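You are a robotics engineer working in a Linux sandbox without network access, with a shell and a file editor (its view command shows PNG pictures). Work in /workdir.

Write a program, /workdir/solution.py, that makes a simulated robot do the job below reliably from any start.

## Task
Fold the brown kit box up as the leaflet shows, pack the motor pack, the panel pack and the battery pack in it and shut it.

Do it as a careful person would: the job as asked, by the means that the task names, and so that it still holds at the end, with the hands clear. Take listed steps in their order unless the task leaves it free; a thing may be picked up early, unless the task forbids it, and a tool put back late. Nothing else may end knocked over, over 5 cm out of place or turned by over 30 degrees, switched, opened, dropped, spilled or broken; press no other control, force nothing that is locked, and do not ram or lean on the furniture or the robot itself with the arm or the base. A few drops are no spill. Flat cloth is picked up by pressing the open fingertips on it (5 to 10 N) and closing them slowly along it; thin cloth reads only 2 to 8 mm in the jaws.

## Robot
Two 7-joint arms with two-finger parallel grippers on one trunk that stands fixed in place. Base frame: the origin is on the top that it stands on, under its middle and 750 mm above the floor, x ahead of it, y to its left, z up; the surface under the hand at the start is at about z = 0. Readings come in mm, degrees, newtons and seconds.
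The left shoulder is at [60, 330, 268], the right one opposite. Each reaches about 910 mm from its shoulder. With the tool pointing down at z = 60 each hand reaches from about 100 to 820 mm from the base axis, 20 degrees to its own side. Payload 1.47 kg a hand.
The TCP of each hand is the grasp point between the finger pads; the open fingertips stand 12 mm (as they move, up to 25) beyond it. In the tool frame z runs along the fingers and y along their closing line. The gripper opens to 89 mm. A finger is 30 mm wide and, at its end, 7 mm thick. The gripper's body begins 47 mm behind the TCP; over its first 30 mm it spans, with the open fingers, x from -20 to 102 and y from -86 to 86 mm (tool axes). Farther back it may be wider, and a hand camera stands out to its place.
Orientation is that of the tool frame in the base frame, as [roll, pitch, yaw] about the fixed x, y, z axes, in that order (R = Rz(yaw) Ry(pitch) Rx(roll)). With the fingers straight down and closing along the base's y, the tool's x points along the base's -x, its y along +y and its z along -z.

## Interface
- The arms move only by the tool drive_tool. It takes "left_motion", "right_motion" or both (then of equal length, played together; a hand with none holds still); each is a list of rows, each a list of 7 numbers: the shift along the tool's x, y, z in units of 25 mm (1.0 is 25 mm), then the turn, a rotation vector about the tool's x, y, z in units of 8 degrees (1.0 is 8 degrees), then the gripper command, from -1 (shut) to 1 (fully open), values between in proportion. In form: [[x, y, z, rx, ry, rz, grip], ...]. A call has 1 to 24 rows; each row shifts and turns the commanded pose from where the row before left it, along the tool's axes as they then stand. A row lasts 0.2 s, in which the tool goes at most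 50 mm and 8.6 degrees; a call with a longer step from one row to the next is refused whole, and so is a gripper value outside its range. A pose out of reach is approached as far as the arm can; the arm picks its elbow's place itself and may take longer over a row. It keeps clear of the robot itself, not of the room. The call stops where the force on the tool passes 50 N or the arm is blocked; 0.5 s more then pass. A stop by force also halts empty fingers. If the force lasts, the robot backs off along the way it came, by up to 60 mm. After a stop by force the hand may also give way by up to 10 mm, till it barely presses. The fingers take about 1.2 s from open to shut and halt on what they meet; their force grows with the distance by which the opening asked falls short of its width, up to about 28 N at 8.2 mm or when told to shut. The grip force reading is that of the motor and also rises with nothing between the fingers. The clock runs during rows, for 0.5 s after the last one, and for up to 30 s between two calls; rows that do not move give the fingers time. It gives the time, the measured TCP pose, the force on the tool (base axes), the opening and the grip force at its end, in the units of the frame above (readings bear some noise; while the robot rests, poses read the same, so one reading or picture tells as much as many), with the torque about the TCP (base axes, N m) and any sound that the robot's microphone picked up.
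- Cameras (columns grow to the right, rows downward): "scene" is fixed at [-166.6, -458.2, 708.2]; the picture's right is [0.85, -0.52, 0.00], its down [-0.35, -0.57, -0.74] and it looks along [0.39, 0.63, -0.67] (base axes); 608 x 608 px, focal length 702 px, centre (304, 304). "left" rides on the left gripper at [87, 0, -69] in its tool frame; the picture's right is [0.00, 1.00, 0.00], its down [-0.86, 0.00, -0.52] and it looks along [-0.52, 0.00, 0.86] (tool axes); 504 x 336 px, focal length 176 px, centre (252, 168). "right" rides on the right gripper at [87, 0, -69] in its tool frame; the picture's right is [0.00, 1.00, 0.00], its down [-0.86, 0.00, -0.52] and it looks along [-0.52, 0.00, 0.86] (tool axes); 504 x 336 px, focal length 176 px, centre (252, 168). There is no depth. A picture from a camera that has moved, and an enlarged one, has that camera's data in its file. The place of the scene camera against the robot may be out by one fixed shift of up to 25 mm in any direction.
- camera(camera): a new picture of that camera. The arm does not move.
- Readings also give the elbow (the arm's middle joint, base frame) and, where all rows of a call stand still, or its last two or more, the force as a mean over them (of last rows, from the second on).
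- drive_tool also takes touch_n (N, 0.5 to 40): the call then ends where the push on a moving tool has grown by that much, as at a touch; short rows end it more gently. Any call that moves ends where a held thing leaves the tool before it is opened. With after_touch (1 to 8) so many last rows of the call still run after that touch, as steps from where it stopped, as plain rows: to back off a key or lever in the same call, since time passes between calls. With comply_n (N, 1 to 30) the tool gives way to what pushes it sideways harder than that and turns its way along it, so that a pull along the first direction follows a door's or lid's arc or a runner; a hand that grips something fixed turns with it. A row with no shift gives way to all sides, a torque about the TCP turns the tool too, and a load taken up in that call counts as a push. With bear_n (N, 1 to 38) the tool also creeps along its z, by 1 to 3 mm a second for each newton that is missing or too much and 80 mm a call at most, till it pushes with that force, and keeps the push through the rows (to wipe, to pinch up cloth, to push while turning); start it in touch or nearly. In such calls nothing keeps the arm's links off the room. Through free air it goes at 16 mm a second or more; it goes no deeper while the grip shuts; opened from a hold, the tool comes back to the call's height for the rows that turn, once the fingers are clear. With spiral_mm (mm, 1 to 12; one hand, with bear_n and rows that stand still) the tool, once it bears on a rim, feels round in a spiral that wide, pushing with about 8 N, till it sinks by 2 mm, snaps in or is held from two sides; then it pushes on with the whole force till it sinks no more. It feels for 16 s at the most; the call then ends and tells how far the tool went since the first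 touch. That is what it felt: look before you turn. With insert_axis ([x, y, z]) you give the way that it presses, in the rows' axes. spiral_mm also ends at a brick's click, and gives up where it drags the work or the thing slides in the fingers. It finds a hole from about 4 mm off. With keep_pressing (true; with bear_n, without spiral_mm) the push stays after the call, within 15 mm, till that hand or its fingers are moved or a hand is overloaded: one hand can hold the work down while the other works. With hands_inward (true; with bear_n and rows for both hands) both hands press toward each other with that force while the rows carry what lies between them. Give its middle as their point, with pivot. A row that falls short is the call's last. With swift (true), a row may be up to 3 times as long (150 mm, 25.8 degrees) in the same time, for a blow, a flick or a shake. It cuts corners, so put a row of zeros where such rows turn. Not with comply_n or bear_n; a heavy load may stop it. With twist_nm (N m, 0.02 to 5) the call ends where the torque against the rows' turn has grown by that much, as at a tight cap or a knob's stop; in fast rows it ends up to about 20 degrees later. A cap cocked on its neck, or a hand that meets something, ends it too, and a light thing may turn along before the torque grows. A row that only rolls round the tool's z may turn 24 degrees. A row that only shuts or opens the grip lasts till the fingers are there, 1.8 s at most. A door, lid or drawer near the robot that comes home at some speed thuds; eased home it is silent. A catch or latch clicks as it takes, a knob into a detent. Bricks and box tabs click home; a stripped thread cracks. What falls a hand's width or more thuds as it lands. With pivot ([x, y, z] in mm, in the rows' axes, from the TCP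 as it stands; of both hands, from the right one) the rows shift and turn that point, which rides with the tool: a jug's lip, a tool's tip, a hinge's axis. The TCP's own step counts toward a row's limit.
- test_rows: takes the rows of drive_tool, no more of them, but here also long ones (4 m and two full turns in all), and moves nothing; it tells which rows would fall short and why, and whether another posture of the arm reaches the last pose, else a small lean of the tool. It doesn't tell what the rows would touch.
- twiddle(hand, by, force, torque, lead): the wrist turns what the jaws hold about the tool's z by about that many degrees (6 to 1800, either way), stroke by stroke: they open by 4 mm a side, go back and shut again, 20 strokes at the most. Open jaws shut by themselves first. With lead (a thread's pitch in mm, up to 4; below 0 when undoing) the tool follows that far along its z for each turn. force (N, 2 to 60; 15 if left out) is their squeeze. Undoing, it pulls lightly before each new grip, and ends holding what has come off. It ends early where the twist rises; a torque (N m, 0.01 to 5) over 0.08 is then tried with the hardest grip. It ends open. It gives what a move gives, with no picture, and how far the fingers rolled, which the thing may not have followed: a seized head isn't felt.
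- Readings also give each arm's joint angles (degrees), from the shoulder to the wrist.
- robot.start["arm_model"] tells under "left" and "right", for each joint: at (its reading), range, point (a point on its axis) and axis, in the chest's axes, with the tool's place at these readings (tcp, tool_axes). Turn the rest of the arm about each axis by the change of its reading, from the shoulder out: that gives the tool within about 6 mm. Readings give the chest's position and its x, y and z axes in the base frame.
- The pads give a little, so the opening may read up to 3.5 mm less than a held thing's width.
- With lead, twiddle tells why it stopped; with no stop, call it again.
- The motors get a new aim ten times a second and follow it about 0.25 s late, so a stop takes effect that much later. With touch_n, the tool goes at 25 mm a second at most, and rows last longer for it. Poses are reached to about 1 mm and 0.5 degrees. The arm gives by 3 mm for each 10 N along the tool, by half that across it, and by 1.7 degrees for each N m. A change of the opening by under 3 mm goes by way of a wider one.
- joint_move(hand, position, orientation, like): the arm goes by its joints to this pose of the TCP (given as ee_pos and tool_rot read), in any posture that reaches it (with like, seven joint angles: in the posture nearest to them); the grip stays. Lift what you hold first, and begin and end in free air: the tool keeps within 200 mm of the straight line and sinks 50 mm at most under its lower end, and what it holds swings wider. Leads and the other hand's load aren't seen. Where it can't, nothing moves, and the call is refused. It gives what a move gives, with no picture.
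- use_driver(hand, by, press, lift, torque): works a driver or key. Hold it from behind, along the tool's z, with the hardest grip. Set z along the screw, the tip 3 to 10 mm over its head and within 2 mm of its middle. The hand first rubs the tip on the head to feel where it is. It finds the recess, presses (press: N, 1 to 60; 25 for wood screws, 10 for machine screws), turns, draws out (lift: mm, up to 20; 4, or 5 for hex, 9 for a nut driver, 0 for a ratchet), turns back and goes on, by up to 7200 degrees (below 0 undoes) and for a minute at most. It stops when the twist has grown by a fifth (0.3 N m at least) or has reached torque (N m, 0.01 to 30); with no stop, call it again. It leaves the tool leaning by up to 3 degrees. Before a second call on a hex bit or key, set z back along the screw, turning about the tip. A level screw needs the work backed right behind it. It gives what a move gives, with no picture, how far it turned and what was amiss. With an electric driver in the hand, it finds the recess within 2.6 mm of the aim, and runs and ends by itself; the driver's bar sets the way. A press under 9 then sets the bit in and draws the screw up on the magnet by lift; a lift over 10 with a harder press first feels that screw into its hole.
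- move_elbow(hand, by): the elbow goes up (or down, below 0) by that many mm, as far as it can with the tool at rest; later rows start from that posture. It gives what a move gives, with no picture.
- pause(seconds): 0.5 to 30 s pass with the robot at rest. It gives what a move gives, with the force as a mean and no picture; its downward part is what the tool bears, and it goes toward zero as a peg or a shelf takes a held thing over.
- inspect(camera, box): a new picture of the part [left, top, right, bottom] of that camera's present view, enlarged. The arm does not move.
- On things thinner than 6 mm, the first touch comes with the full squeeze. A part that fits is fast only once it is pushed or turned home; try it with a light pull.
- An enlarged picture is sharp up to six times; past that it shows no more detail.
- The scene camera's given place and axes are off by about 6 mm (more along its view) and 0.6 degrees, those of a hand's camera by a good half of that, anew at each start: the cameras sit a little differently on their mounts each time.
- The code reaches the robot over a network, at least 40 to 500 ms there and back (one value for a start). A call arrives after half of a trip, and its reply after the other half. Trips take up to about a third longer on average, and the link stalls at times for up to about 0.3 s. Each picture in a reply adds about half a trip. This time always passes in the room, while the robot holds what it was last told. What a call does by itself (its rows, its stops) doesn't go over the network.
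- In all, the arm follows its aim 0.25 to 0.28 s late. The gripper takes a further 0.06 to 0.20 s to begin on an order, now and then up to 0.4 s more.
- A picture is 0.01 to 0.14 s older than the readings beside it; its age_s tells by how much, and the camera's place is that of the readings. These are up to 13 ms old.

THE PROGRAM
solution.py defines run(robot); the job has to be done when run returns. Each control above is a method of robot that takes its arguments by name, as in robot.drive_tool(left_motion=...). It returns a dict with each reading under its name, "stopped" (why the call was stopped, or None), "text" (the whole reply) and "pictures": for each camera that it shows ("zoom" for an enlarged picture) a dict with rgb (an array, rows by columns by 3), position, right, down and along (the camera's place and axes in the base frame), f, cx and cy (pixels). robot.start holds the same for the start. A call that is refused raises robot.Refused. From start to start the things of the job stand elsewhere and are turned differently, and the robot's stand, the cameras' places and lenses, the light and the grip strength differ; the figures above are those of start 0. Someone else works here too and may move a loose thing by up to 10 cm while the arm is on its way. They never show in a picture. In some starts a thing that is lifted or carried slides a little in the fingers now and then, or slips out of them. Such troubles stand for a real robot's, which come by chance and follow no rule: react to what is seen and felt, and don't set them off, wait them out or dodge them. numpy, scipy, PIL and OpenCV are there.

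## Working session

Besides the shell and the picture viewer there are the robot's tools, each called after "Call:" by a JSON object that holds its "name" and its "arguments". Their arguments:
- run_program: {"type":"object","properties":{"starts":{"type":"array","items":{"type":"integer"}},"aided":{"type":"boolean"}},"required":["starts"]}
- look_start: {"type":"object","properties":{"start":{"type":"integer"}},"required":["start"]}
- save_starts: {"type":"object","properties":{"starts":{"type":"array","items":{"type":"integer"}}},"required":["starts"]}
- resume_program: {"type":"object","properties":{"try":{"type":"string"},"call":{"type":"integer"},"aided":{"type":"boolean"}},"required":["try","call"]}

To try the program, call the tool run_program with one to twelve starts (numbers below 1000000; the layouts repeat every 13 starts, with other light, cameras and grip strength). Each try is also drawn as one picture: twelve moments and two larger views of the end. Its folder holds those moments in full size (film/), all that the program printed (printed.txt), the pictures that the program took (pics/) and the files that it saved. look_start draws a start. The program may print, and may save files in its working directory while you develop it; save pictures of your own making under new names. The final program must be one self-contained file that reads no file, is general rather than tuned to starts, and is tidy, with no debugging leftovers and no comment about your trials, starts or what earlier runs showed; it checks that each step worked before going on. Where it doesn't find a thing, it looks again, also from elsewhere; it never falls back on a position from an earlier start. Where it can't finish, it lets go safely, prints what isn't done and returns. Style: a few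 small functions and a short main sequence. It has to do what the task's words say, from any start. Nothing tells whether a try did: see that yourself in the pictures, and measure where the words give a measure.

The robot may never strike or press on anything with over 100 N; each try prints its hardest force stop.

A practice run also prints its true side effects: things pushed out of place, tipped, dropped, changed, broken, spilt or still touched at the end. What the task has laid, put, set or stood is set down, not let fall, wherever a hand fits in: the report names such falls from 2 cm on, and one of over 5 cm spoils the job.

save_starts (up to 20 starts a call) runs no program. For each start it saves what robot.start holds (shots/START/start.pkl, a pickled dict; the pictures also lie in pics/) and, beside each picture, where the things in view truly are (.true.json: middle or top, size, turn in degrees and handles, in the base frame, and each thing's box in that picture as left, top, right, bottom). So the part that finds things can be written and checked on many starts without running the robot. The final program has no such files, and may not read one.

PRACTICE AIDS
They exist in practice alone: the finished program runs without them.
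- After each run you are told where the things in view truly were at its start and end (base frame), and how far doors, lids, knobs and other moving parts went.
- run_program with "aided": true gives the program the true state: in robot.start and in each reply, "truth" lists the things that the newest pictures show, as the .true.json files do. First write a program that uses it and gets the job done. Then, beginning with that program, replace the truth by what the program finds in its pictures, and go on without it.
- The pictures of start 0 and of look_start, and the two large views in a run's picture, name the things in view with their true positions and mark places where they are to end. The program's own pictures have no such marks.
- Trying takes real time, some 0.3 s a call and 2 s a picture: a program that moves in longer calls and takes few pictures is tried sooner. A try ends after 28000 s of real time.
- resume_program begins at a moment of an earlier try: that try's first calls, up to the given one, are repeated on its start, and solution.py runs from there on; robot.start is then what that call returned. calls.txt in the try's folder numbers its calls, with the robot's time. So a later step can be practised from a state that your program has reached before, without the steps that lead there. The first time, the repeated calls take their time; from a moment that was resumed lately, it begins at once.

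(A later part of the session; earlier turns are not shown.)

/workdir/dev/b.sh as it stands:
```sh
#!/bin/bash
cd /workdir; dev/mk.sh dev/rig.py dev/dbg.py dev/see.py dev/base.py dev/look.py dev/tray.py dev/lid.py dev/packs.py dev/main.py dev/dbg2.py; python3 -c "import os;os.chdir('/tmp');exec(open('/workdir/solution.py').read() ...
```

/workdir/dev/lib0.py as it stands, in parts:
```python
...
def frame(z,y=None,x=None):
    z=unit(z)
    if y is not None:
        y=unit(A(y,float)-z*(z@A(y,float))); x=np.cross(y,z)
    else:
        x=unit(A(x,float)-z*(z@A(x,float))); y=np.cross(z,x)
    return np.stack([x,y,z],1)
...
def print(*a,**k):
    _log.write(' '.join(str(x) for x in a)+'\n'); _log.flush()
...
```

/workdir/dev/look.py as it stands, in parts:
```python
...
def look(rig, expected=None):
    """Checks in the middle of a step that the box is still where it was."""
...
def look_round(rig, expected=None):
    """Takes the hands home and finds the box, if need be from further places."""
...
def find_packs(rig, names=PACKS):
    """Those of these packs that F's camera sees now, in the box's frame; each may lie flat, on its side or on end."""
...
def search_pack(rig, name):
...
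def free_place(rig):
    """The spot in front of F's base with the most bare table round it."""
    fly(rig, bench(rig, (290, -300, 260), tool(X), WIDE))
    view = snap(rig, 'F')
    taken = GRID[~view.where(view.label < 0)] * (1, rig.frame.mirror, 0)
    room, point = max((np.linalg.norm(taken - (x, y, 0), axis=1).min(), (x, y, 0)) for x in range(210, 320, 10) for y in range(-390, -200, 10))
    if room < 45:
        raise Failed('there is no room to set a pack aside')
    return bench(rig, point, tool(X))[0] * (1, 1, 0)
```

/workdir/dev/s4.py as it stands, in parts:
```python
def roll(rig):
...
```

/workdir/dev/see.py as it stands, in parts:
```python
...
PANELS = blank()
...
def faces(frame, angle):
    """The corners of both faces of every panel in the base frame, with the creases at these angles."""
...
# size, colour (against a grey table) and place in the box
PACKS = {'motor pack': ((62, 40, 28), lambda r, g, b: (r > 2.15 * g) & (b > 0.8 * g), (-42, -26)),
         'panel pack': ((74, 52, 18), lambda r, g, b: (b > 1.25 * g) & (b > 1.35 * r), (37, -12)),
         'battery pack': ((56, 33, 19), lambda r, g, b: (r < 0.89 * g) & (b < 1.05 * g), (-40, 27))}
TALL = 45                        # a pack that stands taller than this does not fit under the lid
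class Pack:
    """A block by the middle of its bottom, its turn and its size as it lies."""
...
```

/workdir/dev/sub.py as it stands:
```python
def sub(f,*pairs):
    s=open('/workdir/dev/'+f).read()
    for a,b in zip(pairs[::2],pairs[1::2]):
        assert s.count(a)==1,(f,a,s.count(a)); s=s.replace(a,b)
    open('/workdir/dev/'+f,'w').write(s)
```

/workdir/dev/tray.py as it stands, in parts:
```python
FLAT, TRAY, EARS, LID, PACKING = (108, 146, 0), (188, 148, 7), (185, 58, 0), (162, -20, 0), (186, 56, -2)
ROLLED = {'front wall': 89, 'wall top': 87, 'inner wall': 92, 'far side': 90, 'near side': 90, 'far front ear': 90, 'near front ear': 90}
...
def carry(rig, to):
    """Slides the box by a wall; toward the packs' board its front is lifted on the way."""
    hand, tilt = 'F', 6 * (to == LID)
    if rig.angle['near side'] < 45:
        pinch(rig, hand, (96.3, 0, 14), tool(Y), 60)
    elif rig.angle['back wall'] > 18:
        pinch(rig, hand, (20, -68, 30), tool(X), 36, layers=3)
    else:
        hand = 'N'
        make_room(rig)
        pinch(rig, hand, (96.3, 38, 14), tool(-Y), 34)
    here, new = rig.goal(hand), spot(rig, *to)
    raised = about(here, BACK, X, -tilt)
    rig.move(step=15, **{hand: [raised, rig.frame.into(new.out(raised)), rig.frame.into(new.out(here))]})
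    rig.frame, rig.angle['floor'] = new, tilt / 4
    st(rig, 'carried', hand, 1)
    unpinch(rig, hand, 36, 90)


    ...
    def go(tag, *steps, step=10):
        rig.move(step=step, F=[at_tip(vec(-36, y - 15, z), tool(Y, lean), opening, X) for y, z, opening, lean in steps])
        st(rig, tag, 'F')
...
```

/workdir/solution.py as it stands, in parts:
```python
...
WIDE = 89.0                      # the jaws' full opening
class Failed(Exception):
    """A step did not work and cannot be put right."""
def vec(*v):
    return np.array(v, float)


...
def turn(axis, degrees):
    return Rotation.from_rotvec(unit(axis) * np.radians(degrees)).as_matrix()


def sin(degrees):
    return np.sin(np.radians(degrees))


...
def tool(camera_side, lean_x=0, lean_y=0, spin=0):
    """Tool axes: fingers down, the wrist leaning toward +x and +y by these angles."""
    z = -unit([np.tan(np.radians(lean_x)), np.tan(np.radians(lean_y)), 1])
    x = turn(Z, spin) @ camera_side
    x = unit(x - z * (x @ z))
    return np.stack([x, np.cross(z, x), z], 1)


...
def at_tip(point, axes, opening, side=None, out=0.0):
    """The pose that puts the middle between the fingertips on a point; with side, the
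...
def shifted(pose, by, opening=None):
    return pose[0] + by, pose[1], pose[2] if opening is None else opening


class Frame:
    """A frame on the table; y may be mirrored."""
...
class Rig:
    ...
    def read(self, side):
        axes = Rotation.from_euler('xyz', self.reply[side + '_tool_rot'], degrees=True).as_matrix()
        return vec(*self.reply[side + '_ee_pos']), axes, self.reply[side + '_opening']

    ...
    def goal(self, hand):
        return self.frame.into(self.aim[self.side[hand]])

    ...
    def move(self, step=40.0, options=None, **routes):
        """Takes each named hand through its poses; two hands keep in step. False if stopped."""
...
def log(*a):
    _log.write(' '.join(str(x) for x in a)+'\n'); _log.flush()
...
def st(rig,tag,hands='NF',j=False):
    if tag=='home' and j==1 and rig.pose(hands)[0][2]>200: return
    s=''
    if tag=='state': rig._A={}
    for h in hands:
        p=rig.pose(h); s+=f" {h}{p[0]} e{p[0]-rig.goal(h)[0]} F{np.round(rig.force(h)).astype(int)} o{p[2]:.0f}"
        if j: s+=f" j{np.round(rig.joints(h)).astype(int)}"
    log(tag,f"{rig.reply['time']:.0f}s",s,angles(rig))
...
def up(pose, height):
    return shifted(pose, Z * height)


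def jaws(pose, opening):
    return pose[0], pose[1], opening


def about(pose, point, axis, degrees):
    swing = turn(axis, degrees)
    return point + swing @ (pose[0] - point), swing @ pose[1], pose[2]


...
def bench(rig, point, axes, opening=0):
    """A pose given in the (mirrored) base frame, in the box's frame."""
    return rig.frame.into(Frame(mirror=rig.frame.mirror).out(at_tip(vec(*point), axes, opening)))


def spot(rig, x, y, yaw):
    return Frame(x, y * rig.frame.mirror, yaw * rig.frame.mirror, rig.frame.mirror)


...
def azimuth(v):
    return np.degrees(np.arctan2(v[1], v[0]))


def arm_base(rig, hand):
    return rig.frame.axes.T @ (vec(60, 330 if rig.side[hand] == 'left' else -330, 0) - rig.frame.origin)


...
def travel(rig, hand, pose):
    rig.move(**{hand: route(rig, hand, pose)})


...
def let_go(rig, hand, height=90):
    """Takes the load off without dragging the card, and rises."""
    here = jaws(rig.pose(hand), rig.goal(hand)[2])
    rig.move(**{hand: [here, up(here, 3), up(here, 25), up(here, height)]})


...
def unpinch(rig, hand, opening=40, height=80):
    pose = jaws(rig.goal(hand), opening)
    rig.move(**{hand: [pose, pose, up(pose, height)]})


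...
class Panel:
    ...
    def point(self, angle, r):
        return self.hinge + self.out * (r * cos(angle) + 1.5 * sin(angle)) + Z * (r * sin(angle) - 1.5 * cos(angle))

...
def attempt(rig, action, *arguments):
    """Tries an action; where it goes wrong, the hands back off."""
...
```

View /tmp/m.png

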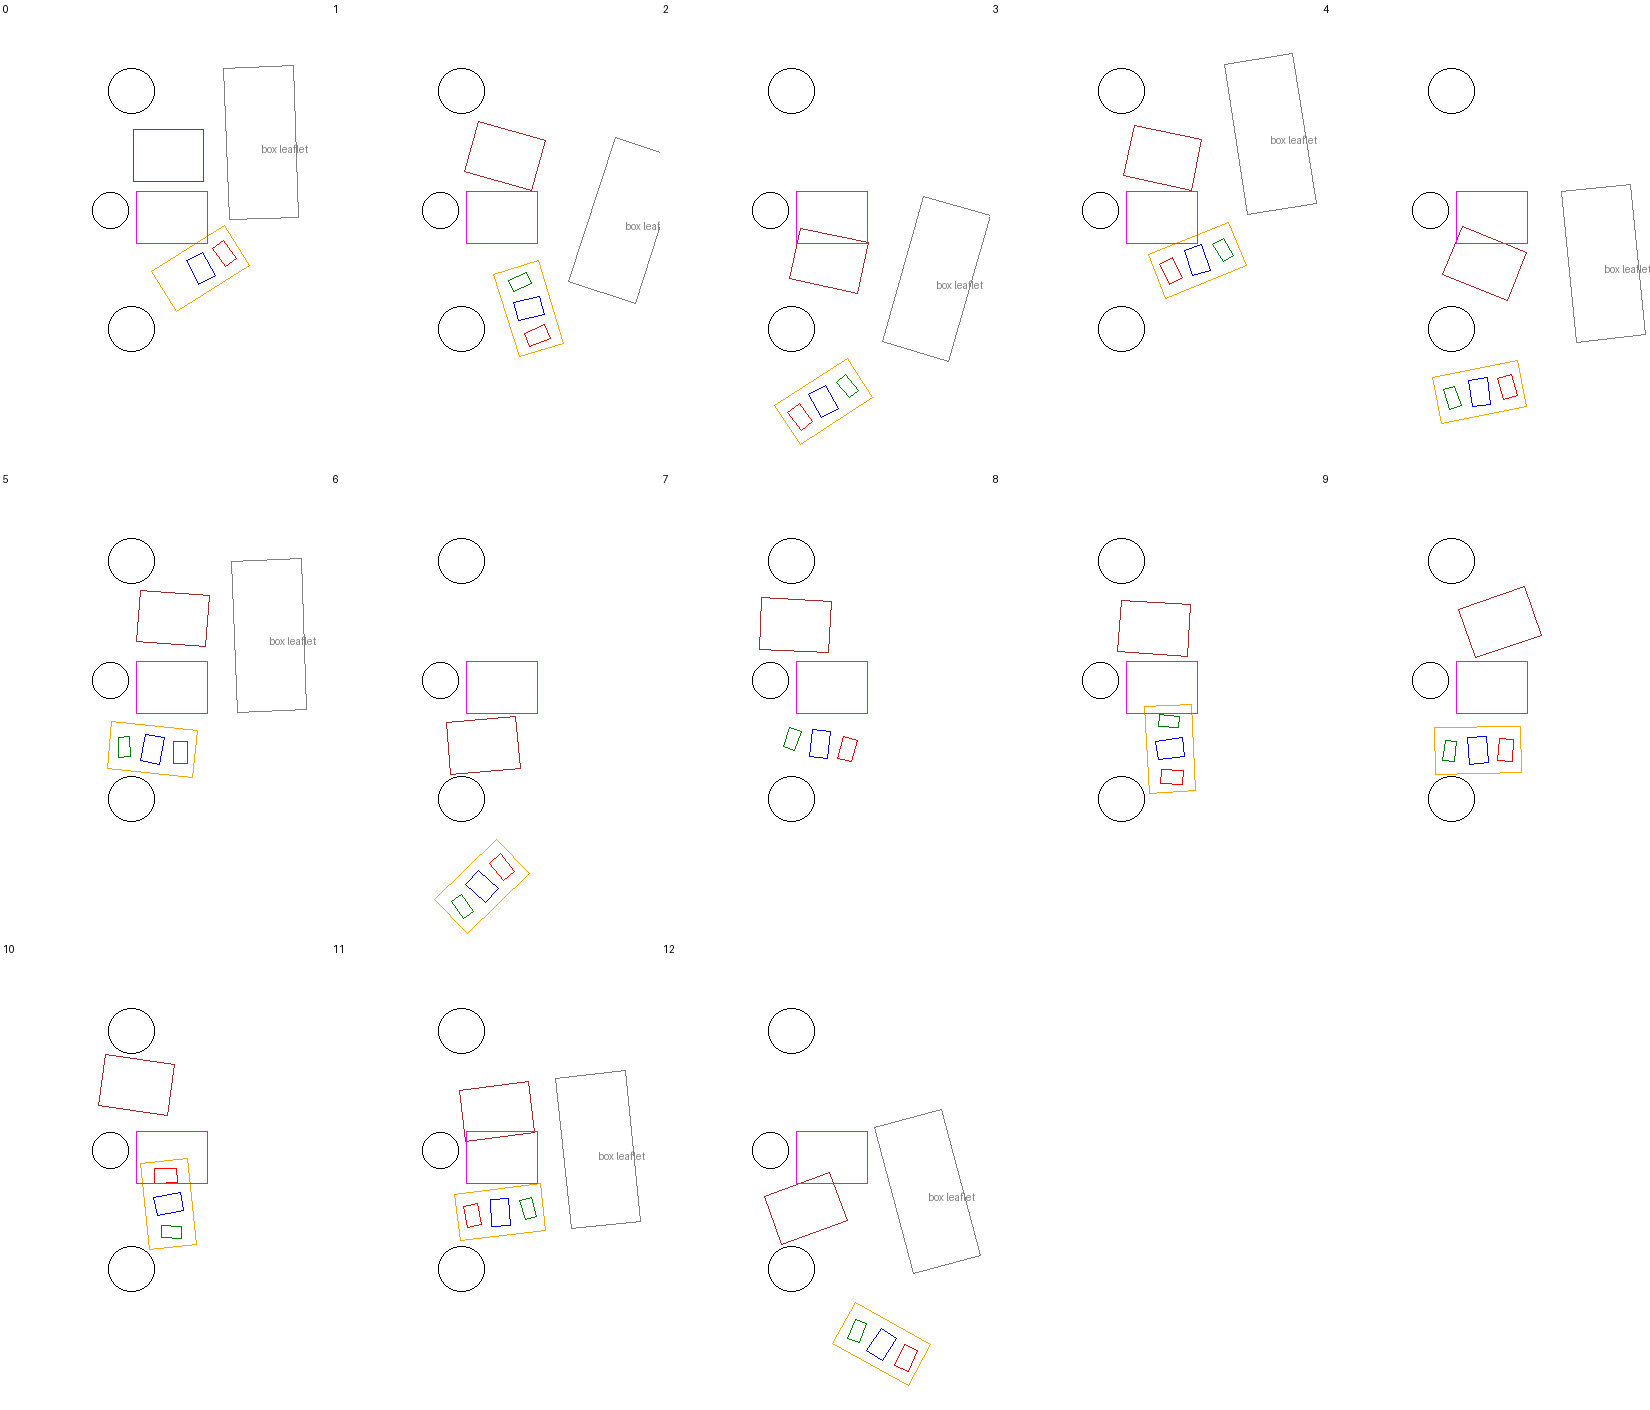

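```bash
cd /workdir; cat > dev/packs.py <<'EOF'
OVER_BOX = at_tip(vec(-45, 0, 120), tool(X), WIDE)     # from here no wall hides the floor from F's camera


def in_box(point):
    return (abs(point[:2]) < (96, 72)).all()


def fly(rig, pose):
    """Takes F to a pose; past the front of its own base it keeps close to that base."""
    def beyond(p):
        return (rig.frame.axes @ (p[0] - arm_base(rig, 'F')))[1] * rig.frame.mirror < 0
    here = jaws(rig.goal('F'), pose[2])
    if beyond(pose) != beyond(here):
        rig.move(F=[up(here, max(0, 160 - here[0][2]))])
        travel(rig, 'F', jaws(bench(rig, (280, -330, 150), tool(X)), pose[2]))
        travel(rig, 'F', up(pose, max(0, 140 - pose[0][2])))
    travel(rig, 'F', pose)


def wrist_radius(rig, pose):
    return np.hypot(*(pose[0] - 226 * pose[1][:, 2] - arm_base(rig, 'F'))[:2])


def grip_for(rig, pack):
    """The pose that grips a pack across its y, leaning so far that the wrist stays clear of the arm's base."""
    along = pack.axes[:, 0] * np.sign(pack.axes[:, 0] @ (pack.bottom - arm_base(rig, 'F')))
    poses = [at_tip(pack.bottom + Z * max(4 + 15 * sin(lean), pack.size[2] - 15), turn(Z, azimuth(along)) @ tool(X, lean), pack.size[1])
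             for lean in range(0, 27, 2)]
    return next((pose for pose in poses if wrist_radius(rig, pose) > 235), poses[-1])


def holds(pack, first=0):
    """The pack as the jaws may hold it: across its width (0) or its length (1), in the middle or off it."""
    return [Pack(pack.bottom + turn(Z, pack.yaw + 90 * way) @ X * off, pack.yaw + 90 * way, pack.size[[way, 1 - way, 2]])
            for way in (first, 1 - first) for off in (0, 6, -6, 12, -12)]


def in_reach(rig, blocks):
    return sorted(blocks, key=lambda block: wrist_radius(rig, grip_for(rig, block)) < 208)


def room(pack, around, spare):
    """How far the pack stays from the points around it, and how far fingers that are `spare` mm wider than it."""
    x, y, z = ((around - pack.bottom) @ pack.axes).T
    over_tips = z - max(4, pack.size[2] - 15)
    reach = min(WIDE, pack.size[1] + spare) / 2 + np.interp(over_tips, [5, 9, 38, 45, 60], [7, 14.5, 14.5, 18, 32])
    return (np.max([abs(x) - pack.size[0] / 2, abs(y) - pack.size[1] / 2, 99 * (z < 4) - 50], 0).min(),
            np.max([abs(x) - 15, abs(y) - reach, 99 * (over_tips < 0) - 50], 0).min())


def close_look(rig, name):
    """Stops over a pack till it is seen to lie still. Gives it, and points on the edges of the box and the other packs."""
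    pack, height = search_pack(rig, name), 100
    for _ in range(7):
        fly(rig, OVER_BOX if in_box(pack.bottom) else jaws(up(grip_for(rig, in_reach(rig, holds(pack))[0]), height), WIDE))
        others = find_packs(rig)
        before, pack = pack, others.pop(name, None) or search_pack(rig, name)
        moved = np.linalg.norm(pack.bottom - before.bottom)
        if moved < 6 and height < 100:
            shapes = [faces(Frame(), rig.angle), *[other.faces for other in others.values()]]
            return pack, np.concatenate([np.linspace(corners, np.roll(corners, 1, 1), 30).reshape(-1, 3) for corners in shapes])
        height = 62 if moved < 30 else 100
    raise Failed(f'it is not clear where the {name} lies')


def nudge(rig, pack, around):
    """Slides a pack, by the fingertips on its top, to where it can be gripped; one that stands tall topples."""
    def merit(way):
        half, whole = [Pack(pack.bottom + way * part, pack.yaw, pack.size) for part in (0.5, 1)]
        return (2 * min(room(half, around, 0)[0], room(whole, around, 0)[0], 0) - np.linalg.norm(way) / 10
                + min(4, max(room(block, around, 22)[1] for block in holds(whole))))
    bearings = (90, 270) if pack.size[2] > TALL else (0, 180) if pack.size[2] > pack.size[1] else range(0, 360, 30)
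    way = max((turn(Z, a) @ pack.axes[:, 0] * far for a in bearings for far in ((40,) if pack.size[2] > TALL else (15, 25, 35))), key=merit)
    top = at_tip(pack.bottom + Z * pack.size[2], grip_for(rig, in_reach(rig, holds(pack))[0])[1], 0)
    log('nudge', way, merit(way))
    rig.move(F=[jaws(rig.goal('F'), 0)] * 4)
    fly(rig, up(top, 55))
    if not rig.move(options={'touch_n': 2}, F=[up(top, 4 - pack.size[2])]):
        st(rig, 'on top', 'F')
        rig.move(step=4, options={'bear_n': 5}, F=[shifted(rig.goal('F'), way)])
    st(rig, 'nudged', 'F')
    let_go(rig, 'F', 100)


def pick_up(rig, pack, spare):
    """Grips a pack from jaws that are `spare` mm wider than it, as deep as they get. Gives that pose."""
    pose = jaws(grip_for(rig, pack), min(WIDE, pack.size[1] + spare))
    rig.move(F=[jaws(rig.goal('F'), pose[2])] * 2)
    fly(rig, up(pose, 62))
    if not rig.move(options={'touch_n': 4}, F=[pose]):
        st(rig, 'landed', 'F')
        rig.move(F=[up(rig.goal('F'), 6)])
    held = jaws(rig.goal('F'), 0)
    rig.move(F=[held] * 3)
    st(rig, 'gripped', 'F', 1)
    if abs(rig.pose('F')[2] - pack.size[1]) > 5:
        raise Failed('the jaws missed the pack')
    rig.carrying = True
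    rig.move(F=[up(held, 68)])
    return held


def set_down(rig, pose):
    """Lowers the pack that F holds till it touches, and lets it go."""
    rig.move(options={'touch_n': 5}, F=[up(pose, -40)])
    st(rig, 'down', 'F')
    if rig.pose('F')[2] < 10:
        raise Failed('the pack has slipped')
    rig.carrying = False
    unpinch(rig, 'F', min(WIDE, rig.pose('F')[2] + 8), 110)


def transfer(rig, pack, spare, place):
    """Takes a pack to its place in the box (back again, if the box has moved); with no place, to a free spot."""
    place = free_place(rig) if place is None else place
    held = pick_up(rig, pack, spare)
    there = shifted(about(held, pack.bottom, Z, -azimuth(held[1][:, 0])), place - pack.bottom)
    try:
        fly(rig, up(there, 68))
        if in_box(place):
            look(rig)
    except Failed:
        if rig.pose('F')[2] > pack.size[1] - 5:
            fly(rig, up(held, 68))
            set_down(rig, held)
        raise
    set_down(rig, there)


def move_pack(rig, name, place=None):
    """Takes a pack to its place; one that is in the box already or can only be gripped askew is set aside instead.
    It is shifted first if it stands tall, has no room beside it or was missed both ways where it lies."""
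    missed, misses = np.inf, 0
    for _ in range(10):
        pack, around = close_look(rig, name)
        misses = (misses + 1) % 3 if np.linalg.norm(pack.bottom - missed) < 10 else 0
        block, spare = next(((block, spare) for block in in_reach(rig, holds(pack, misses % 2)) for spare in (26, 18, 12)
                             if room(block, around, spare)[1] > 1), (pack, 0))
        square = np.array_equal(block.faces, pack.faces) and not in_box(pack.bottom)
        log(name, 'spare', spare, 'way', round(block.yaw - pack.yaw), 'off', np.round(np.linalg.norm(block.bottom - pack.bottom)), 'misses', misses)
        if not spare or pack.size[2] > TALL or misses == 2:
            missed = np.inf
            attempt(rig, nudge, pack, around)
        elif attempt(rig, transfer, block, spare, place if square else None):
            return
        else:
            missed = pack.bottom
        look_round(rig)
    raise Failed(f'the {name} is not to be gripped')


def clear_the_way(rig):
    """Sets aside any pack that lies where the box is to go for its lid."""
    def in_the_way(pack):
        corners = (pack.faces.reshape(-1, 3) @ rig.frame.axes.T + rig.frame.origin - spot(rig, *LID).origin) * vec(1, rig.frame.mirror, 1)
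        return ((abs(corners[:, 0]) < 108) & (corners[:, 1] > -81)).any()
    for name in [name for name, pack in find_packs(rig).items() if in_the_way(pack)]:
        log('in the way', name)
        move_pack(rig, name)


def amiss(name, pack, full):
    """Whether a pack in the box is in the lid's way or, unless the box is full, in that of the next pack."""
    size, _, place = PACKS[name]
    return ((abs(pack.faces - vec(0, 4, 0)) > (84, 59, TALL + 3)).any()
            or not full and (abs(pack.faces - vec(*place, 0))[..., :2] > vec(*size[:2]) / 2 + 8).any())


def pack_box(rig):
    """Packs them one by one, and looks into the box each time; what lies amiss comes out again."""
    for _ in range(12):
        fly(rig, OVER_BOX)
        packed = {name: pack for name, pack in find_packs(rig).items() if in_box(pack.bottom)}
        left = [name for name in PACKS if name not in packed]
        if wrong := [name for name, pack in packed.items() if amiss(name, pack, not left)]:
            log('AMISS', wrong)
            move_pack(rig, wrong[-1])
        elif left:
            move_pack(rig, left[0], vec(*PACKS[left[0]][2], 3))
        else:
            return
    raise Failed('the packs do not lie right')
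EOF
python3 - <<'EOF'
exec(open('dev/sub.py').read())
sub('see.py',"(-42, -26))","(-42, -22))","(37, -12))","(39, -15))","(-40, 27))","(-26, 33))")
sub('look.py','''    room, point = max((np.linalg.norm(taken - (x, y, 0), axis=1).min(), (x, y, 0)) for x in range(210, 320, 10) for y in range(-390, -200, 10))
''','''    room, _, point = max((min(70, np.linalg.norm(taken - (x, y, 0), axis=1).min()), -np.hypot(x, y), (x, y, 0))
                         for x in range(300, 410, 10) for y in range(-400, -200, 10))
''','"""The spot in front of F\'s base with the most bare table round it."""','"""A spot in front of F\'s base with bare table round it."""')
sub('tray.py',"(20, -68, 30)","(20, -68, 38)")
EOF
cat > dev/drop.py <<'EOF'

_fly,_transfer=fly,transfer
def transfer(rig,pack,spare,place):
    if not hasattr(rig,'drops'): rig.drops={}; rig.rng=np.random.default_rng(int(abs(rig.robot.start['left_ee_pos'][0])*100))
    k=int(pack.size.prod()); rig.drop=place is not None and rig.drops.get(k,0)<1; rig.key=k
    _transfer(rig,pack,spare,place)
def fly(rig,pose):
    if not(rig.carrying and rig.drop): return _fly(rig,pose)
    rig.drop=False; rig.drops[rig.key]=rig.drops.get(rig.key,0)+1; u=rig.rng.uniform
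    p=vec(pose[0][0]+u(-25,25),u(-90,pose[0][1]-10),pose[0][2]+u(0,15)); R=turn(Y,u(-8,8))@turn(X,u(-8,8))@turn(Z,u(-15,35))@pose[1]
    _fly(rig,(p,R,0)); rig.carrying=False; log('DROP',p)
    rig.move(F=[(p+Y*5,R,89),(p+Y*10,R,89),(p+Y*15,R,89),(p+Y*15,R,0),*[(p+Y*15,R,0)]*5])
    raise Failed('let fall on purpose')
EOF
dev/b.sh; cat dev/sub.py; python3 - <<'EOF'
import os,time;os.chdir('/tmp');exec(open('/workdir/solution.py').read())
class R: pass
rig=R(); rig.frame=Frame(186,56,-2); rig.side={'N':'left','F':'right'}
A={**dict.fromkeys(PANELS,0.),**ROLLED,'near back ear':92,'far back ear':92,'near wing':94,'far wing':94,'back wall':33,'lid':3,'flap':52}
P={n:Pack(vec(*p,3),0,vec(*s)) for n,(s,_,p) in PACKS.items()}
def ar(others): return np.concatenate([np.linspace(c,np.roll(c,1,1),30).reshape(-1,3) for c in [faces(Frame(),A),*[o.faces for o in others]]])
for n,p in P.items():
    a=ar([o for m,o in P.items() if m!=n]); t=time.time()
    print(n,'release room',np.round(room(p,a,8),1),[np.round(room(b,a,12)[1]) for b in holds(p)],amiss(n,p,False),time.time()-t,grip_for(rig,p)[0])
EOF
```

```text
def sub(f,*pairs):
    s=open('/workdir/dev/'+f).read()
    for a,b in zip(pairs[::2],pairs[1::2]):
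        assert s.count(a)==1,(f,a,s.count(a)); s=s.replace(a,b)
    open('/workdir/dev/'+f,'w').write(s)
motor pack release room [13.   3.4] [np.float64(1.0), np.float64(1.0), np.float64(1.0), np.float64(1.0), np.float64(1.0), np.float64(0.0), np.float64(0.0), np.float64(0.0), np.float64(0.0), np.float64(0.0)] False 0.003125429153442383 [-42. -22.  40.]
panel pack release room [5.5 1.9] [np.float64(-0.0), np.float64(-0.0), np.float64(-0.0), np.float64(-0.0), np.float64(-0.0), np.float64(-8.0), np.float64(-8.0), np.float64(-8.0), np.float64(-8.0), np.float64(-8.0)] False 0.003037691116333008 [ 39.  -15.   29.4]
battery pack release room [ 5.5 -1.1] [np.float64(-2.0), np.float64(-2.0), np.float64(-5.0), np.float64(-2.0), np.float64(-5.0), np.float64(7.0), np.float64(11.0), np.float64(1.0), np.float64(5.0), np.float64(-5.0)] False 0.0030524730682373047 [-26.   33.   31.6]
```

```bash
cd /workdir; python3 - <<'EOF'
exec(open('dev/sub.py').read())
sub('see.py',"(-42, -22))","(-42, -23))","(39, -15))","(38, -13))","(-26, 33))","(-39, 31))")
EOF
dev/b.sh; cat dev/drop.py >> solution.py; python3 -m py_compile solution.py; python3 -m pyflakes solution.py 2>/dev/null | head
```

```text
(no output)
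```

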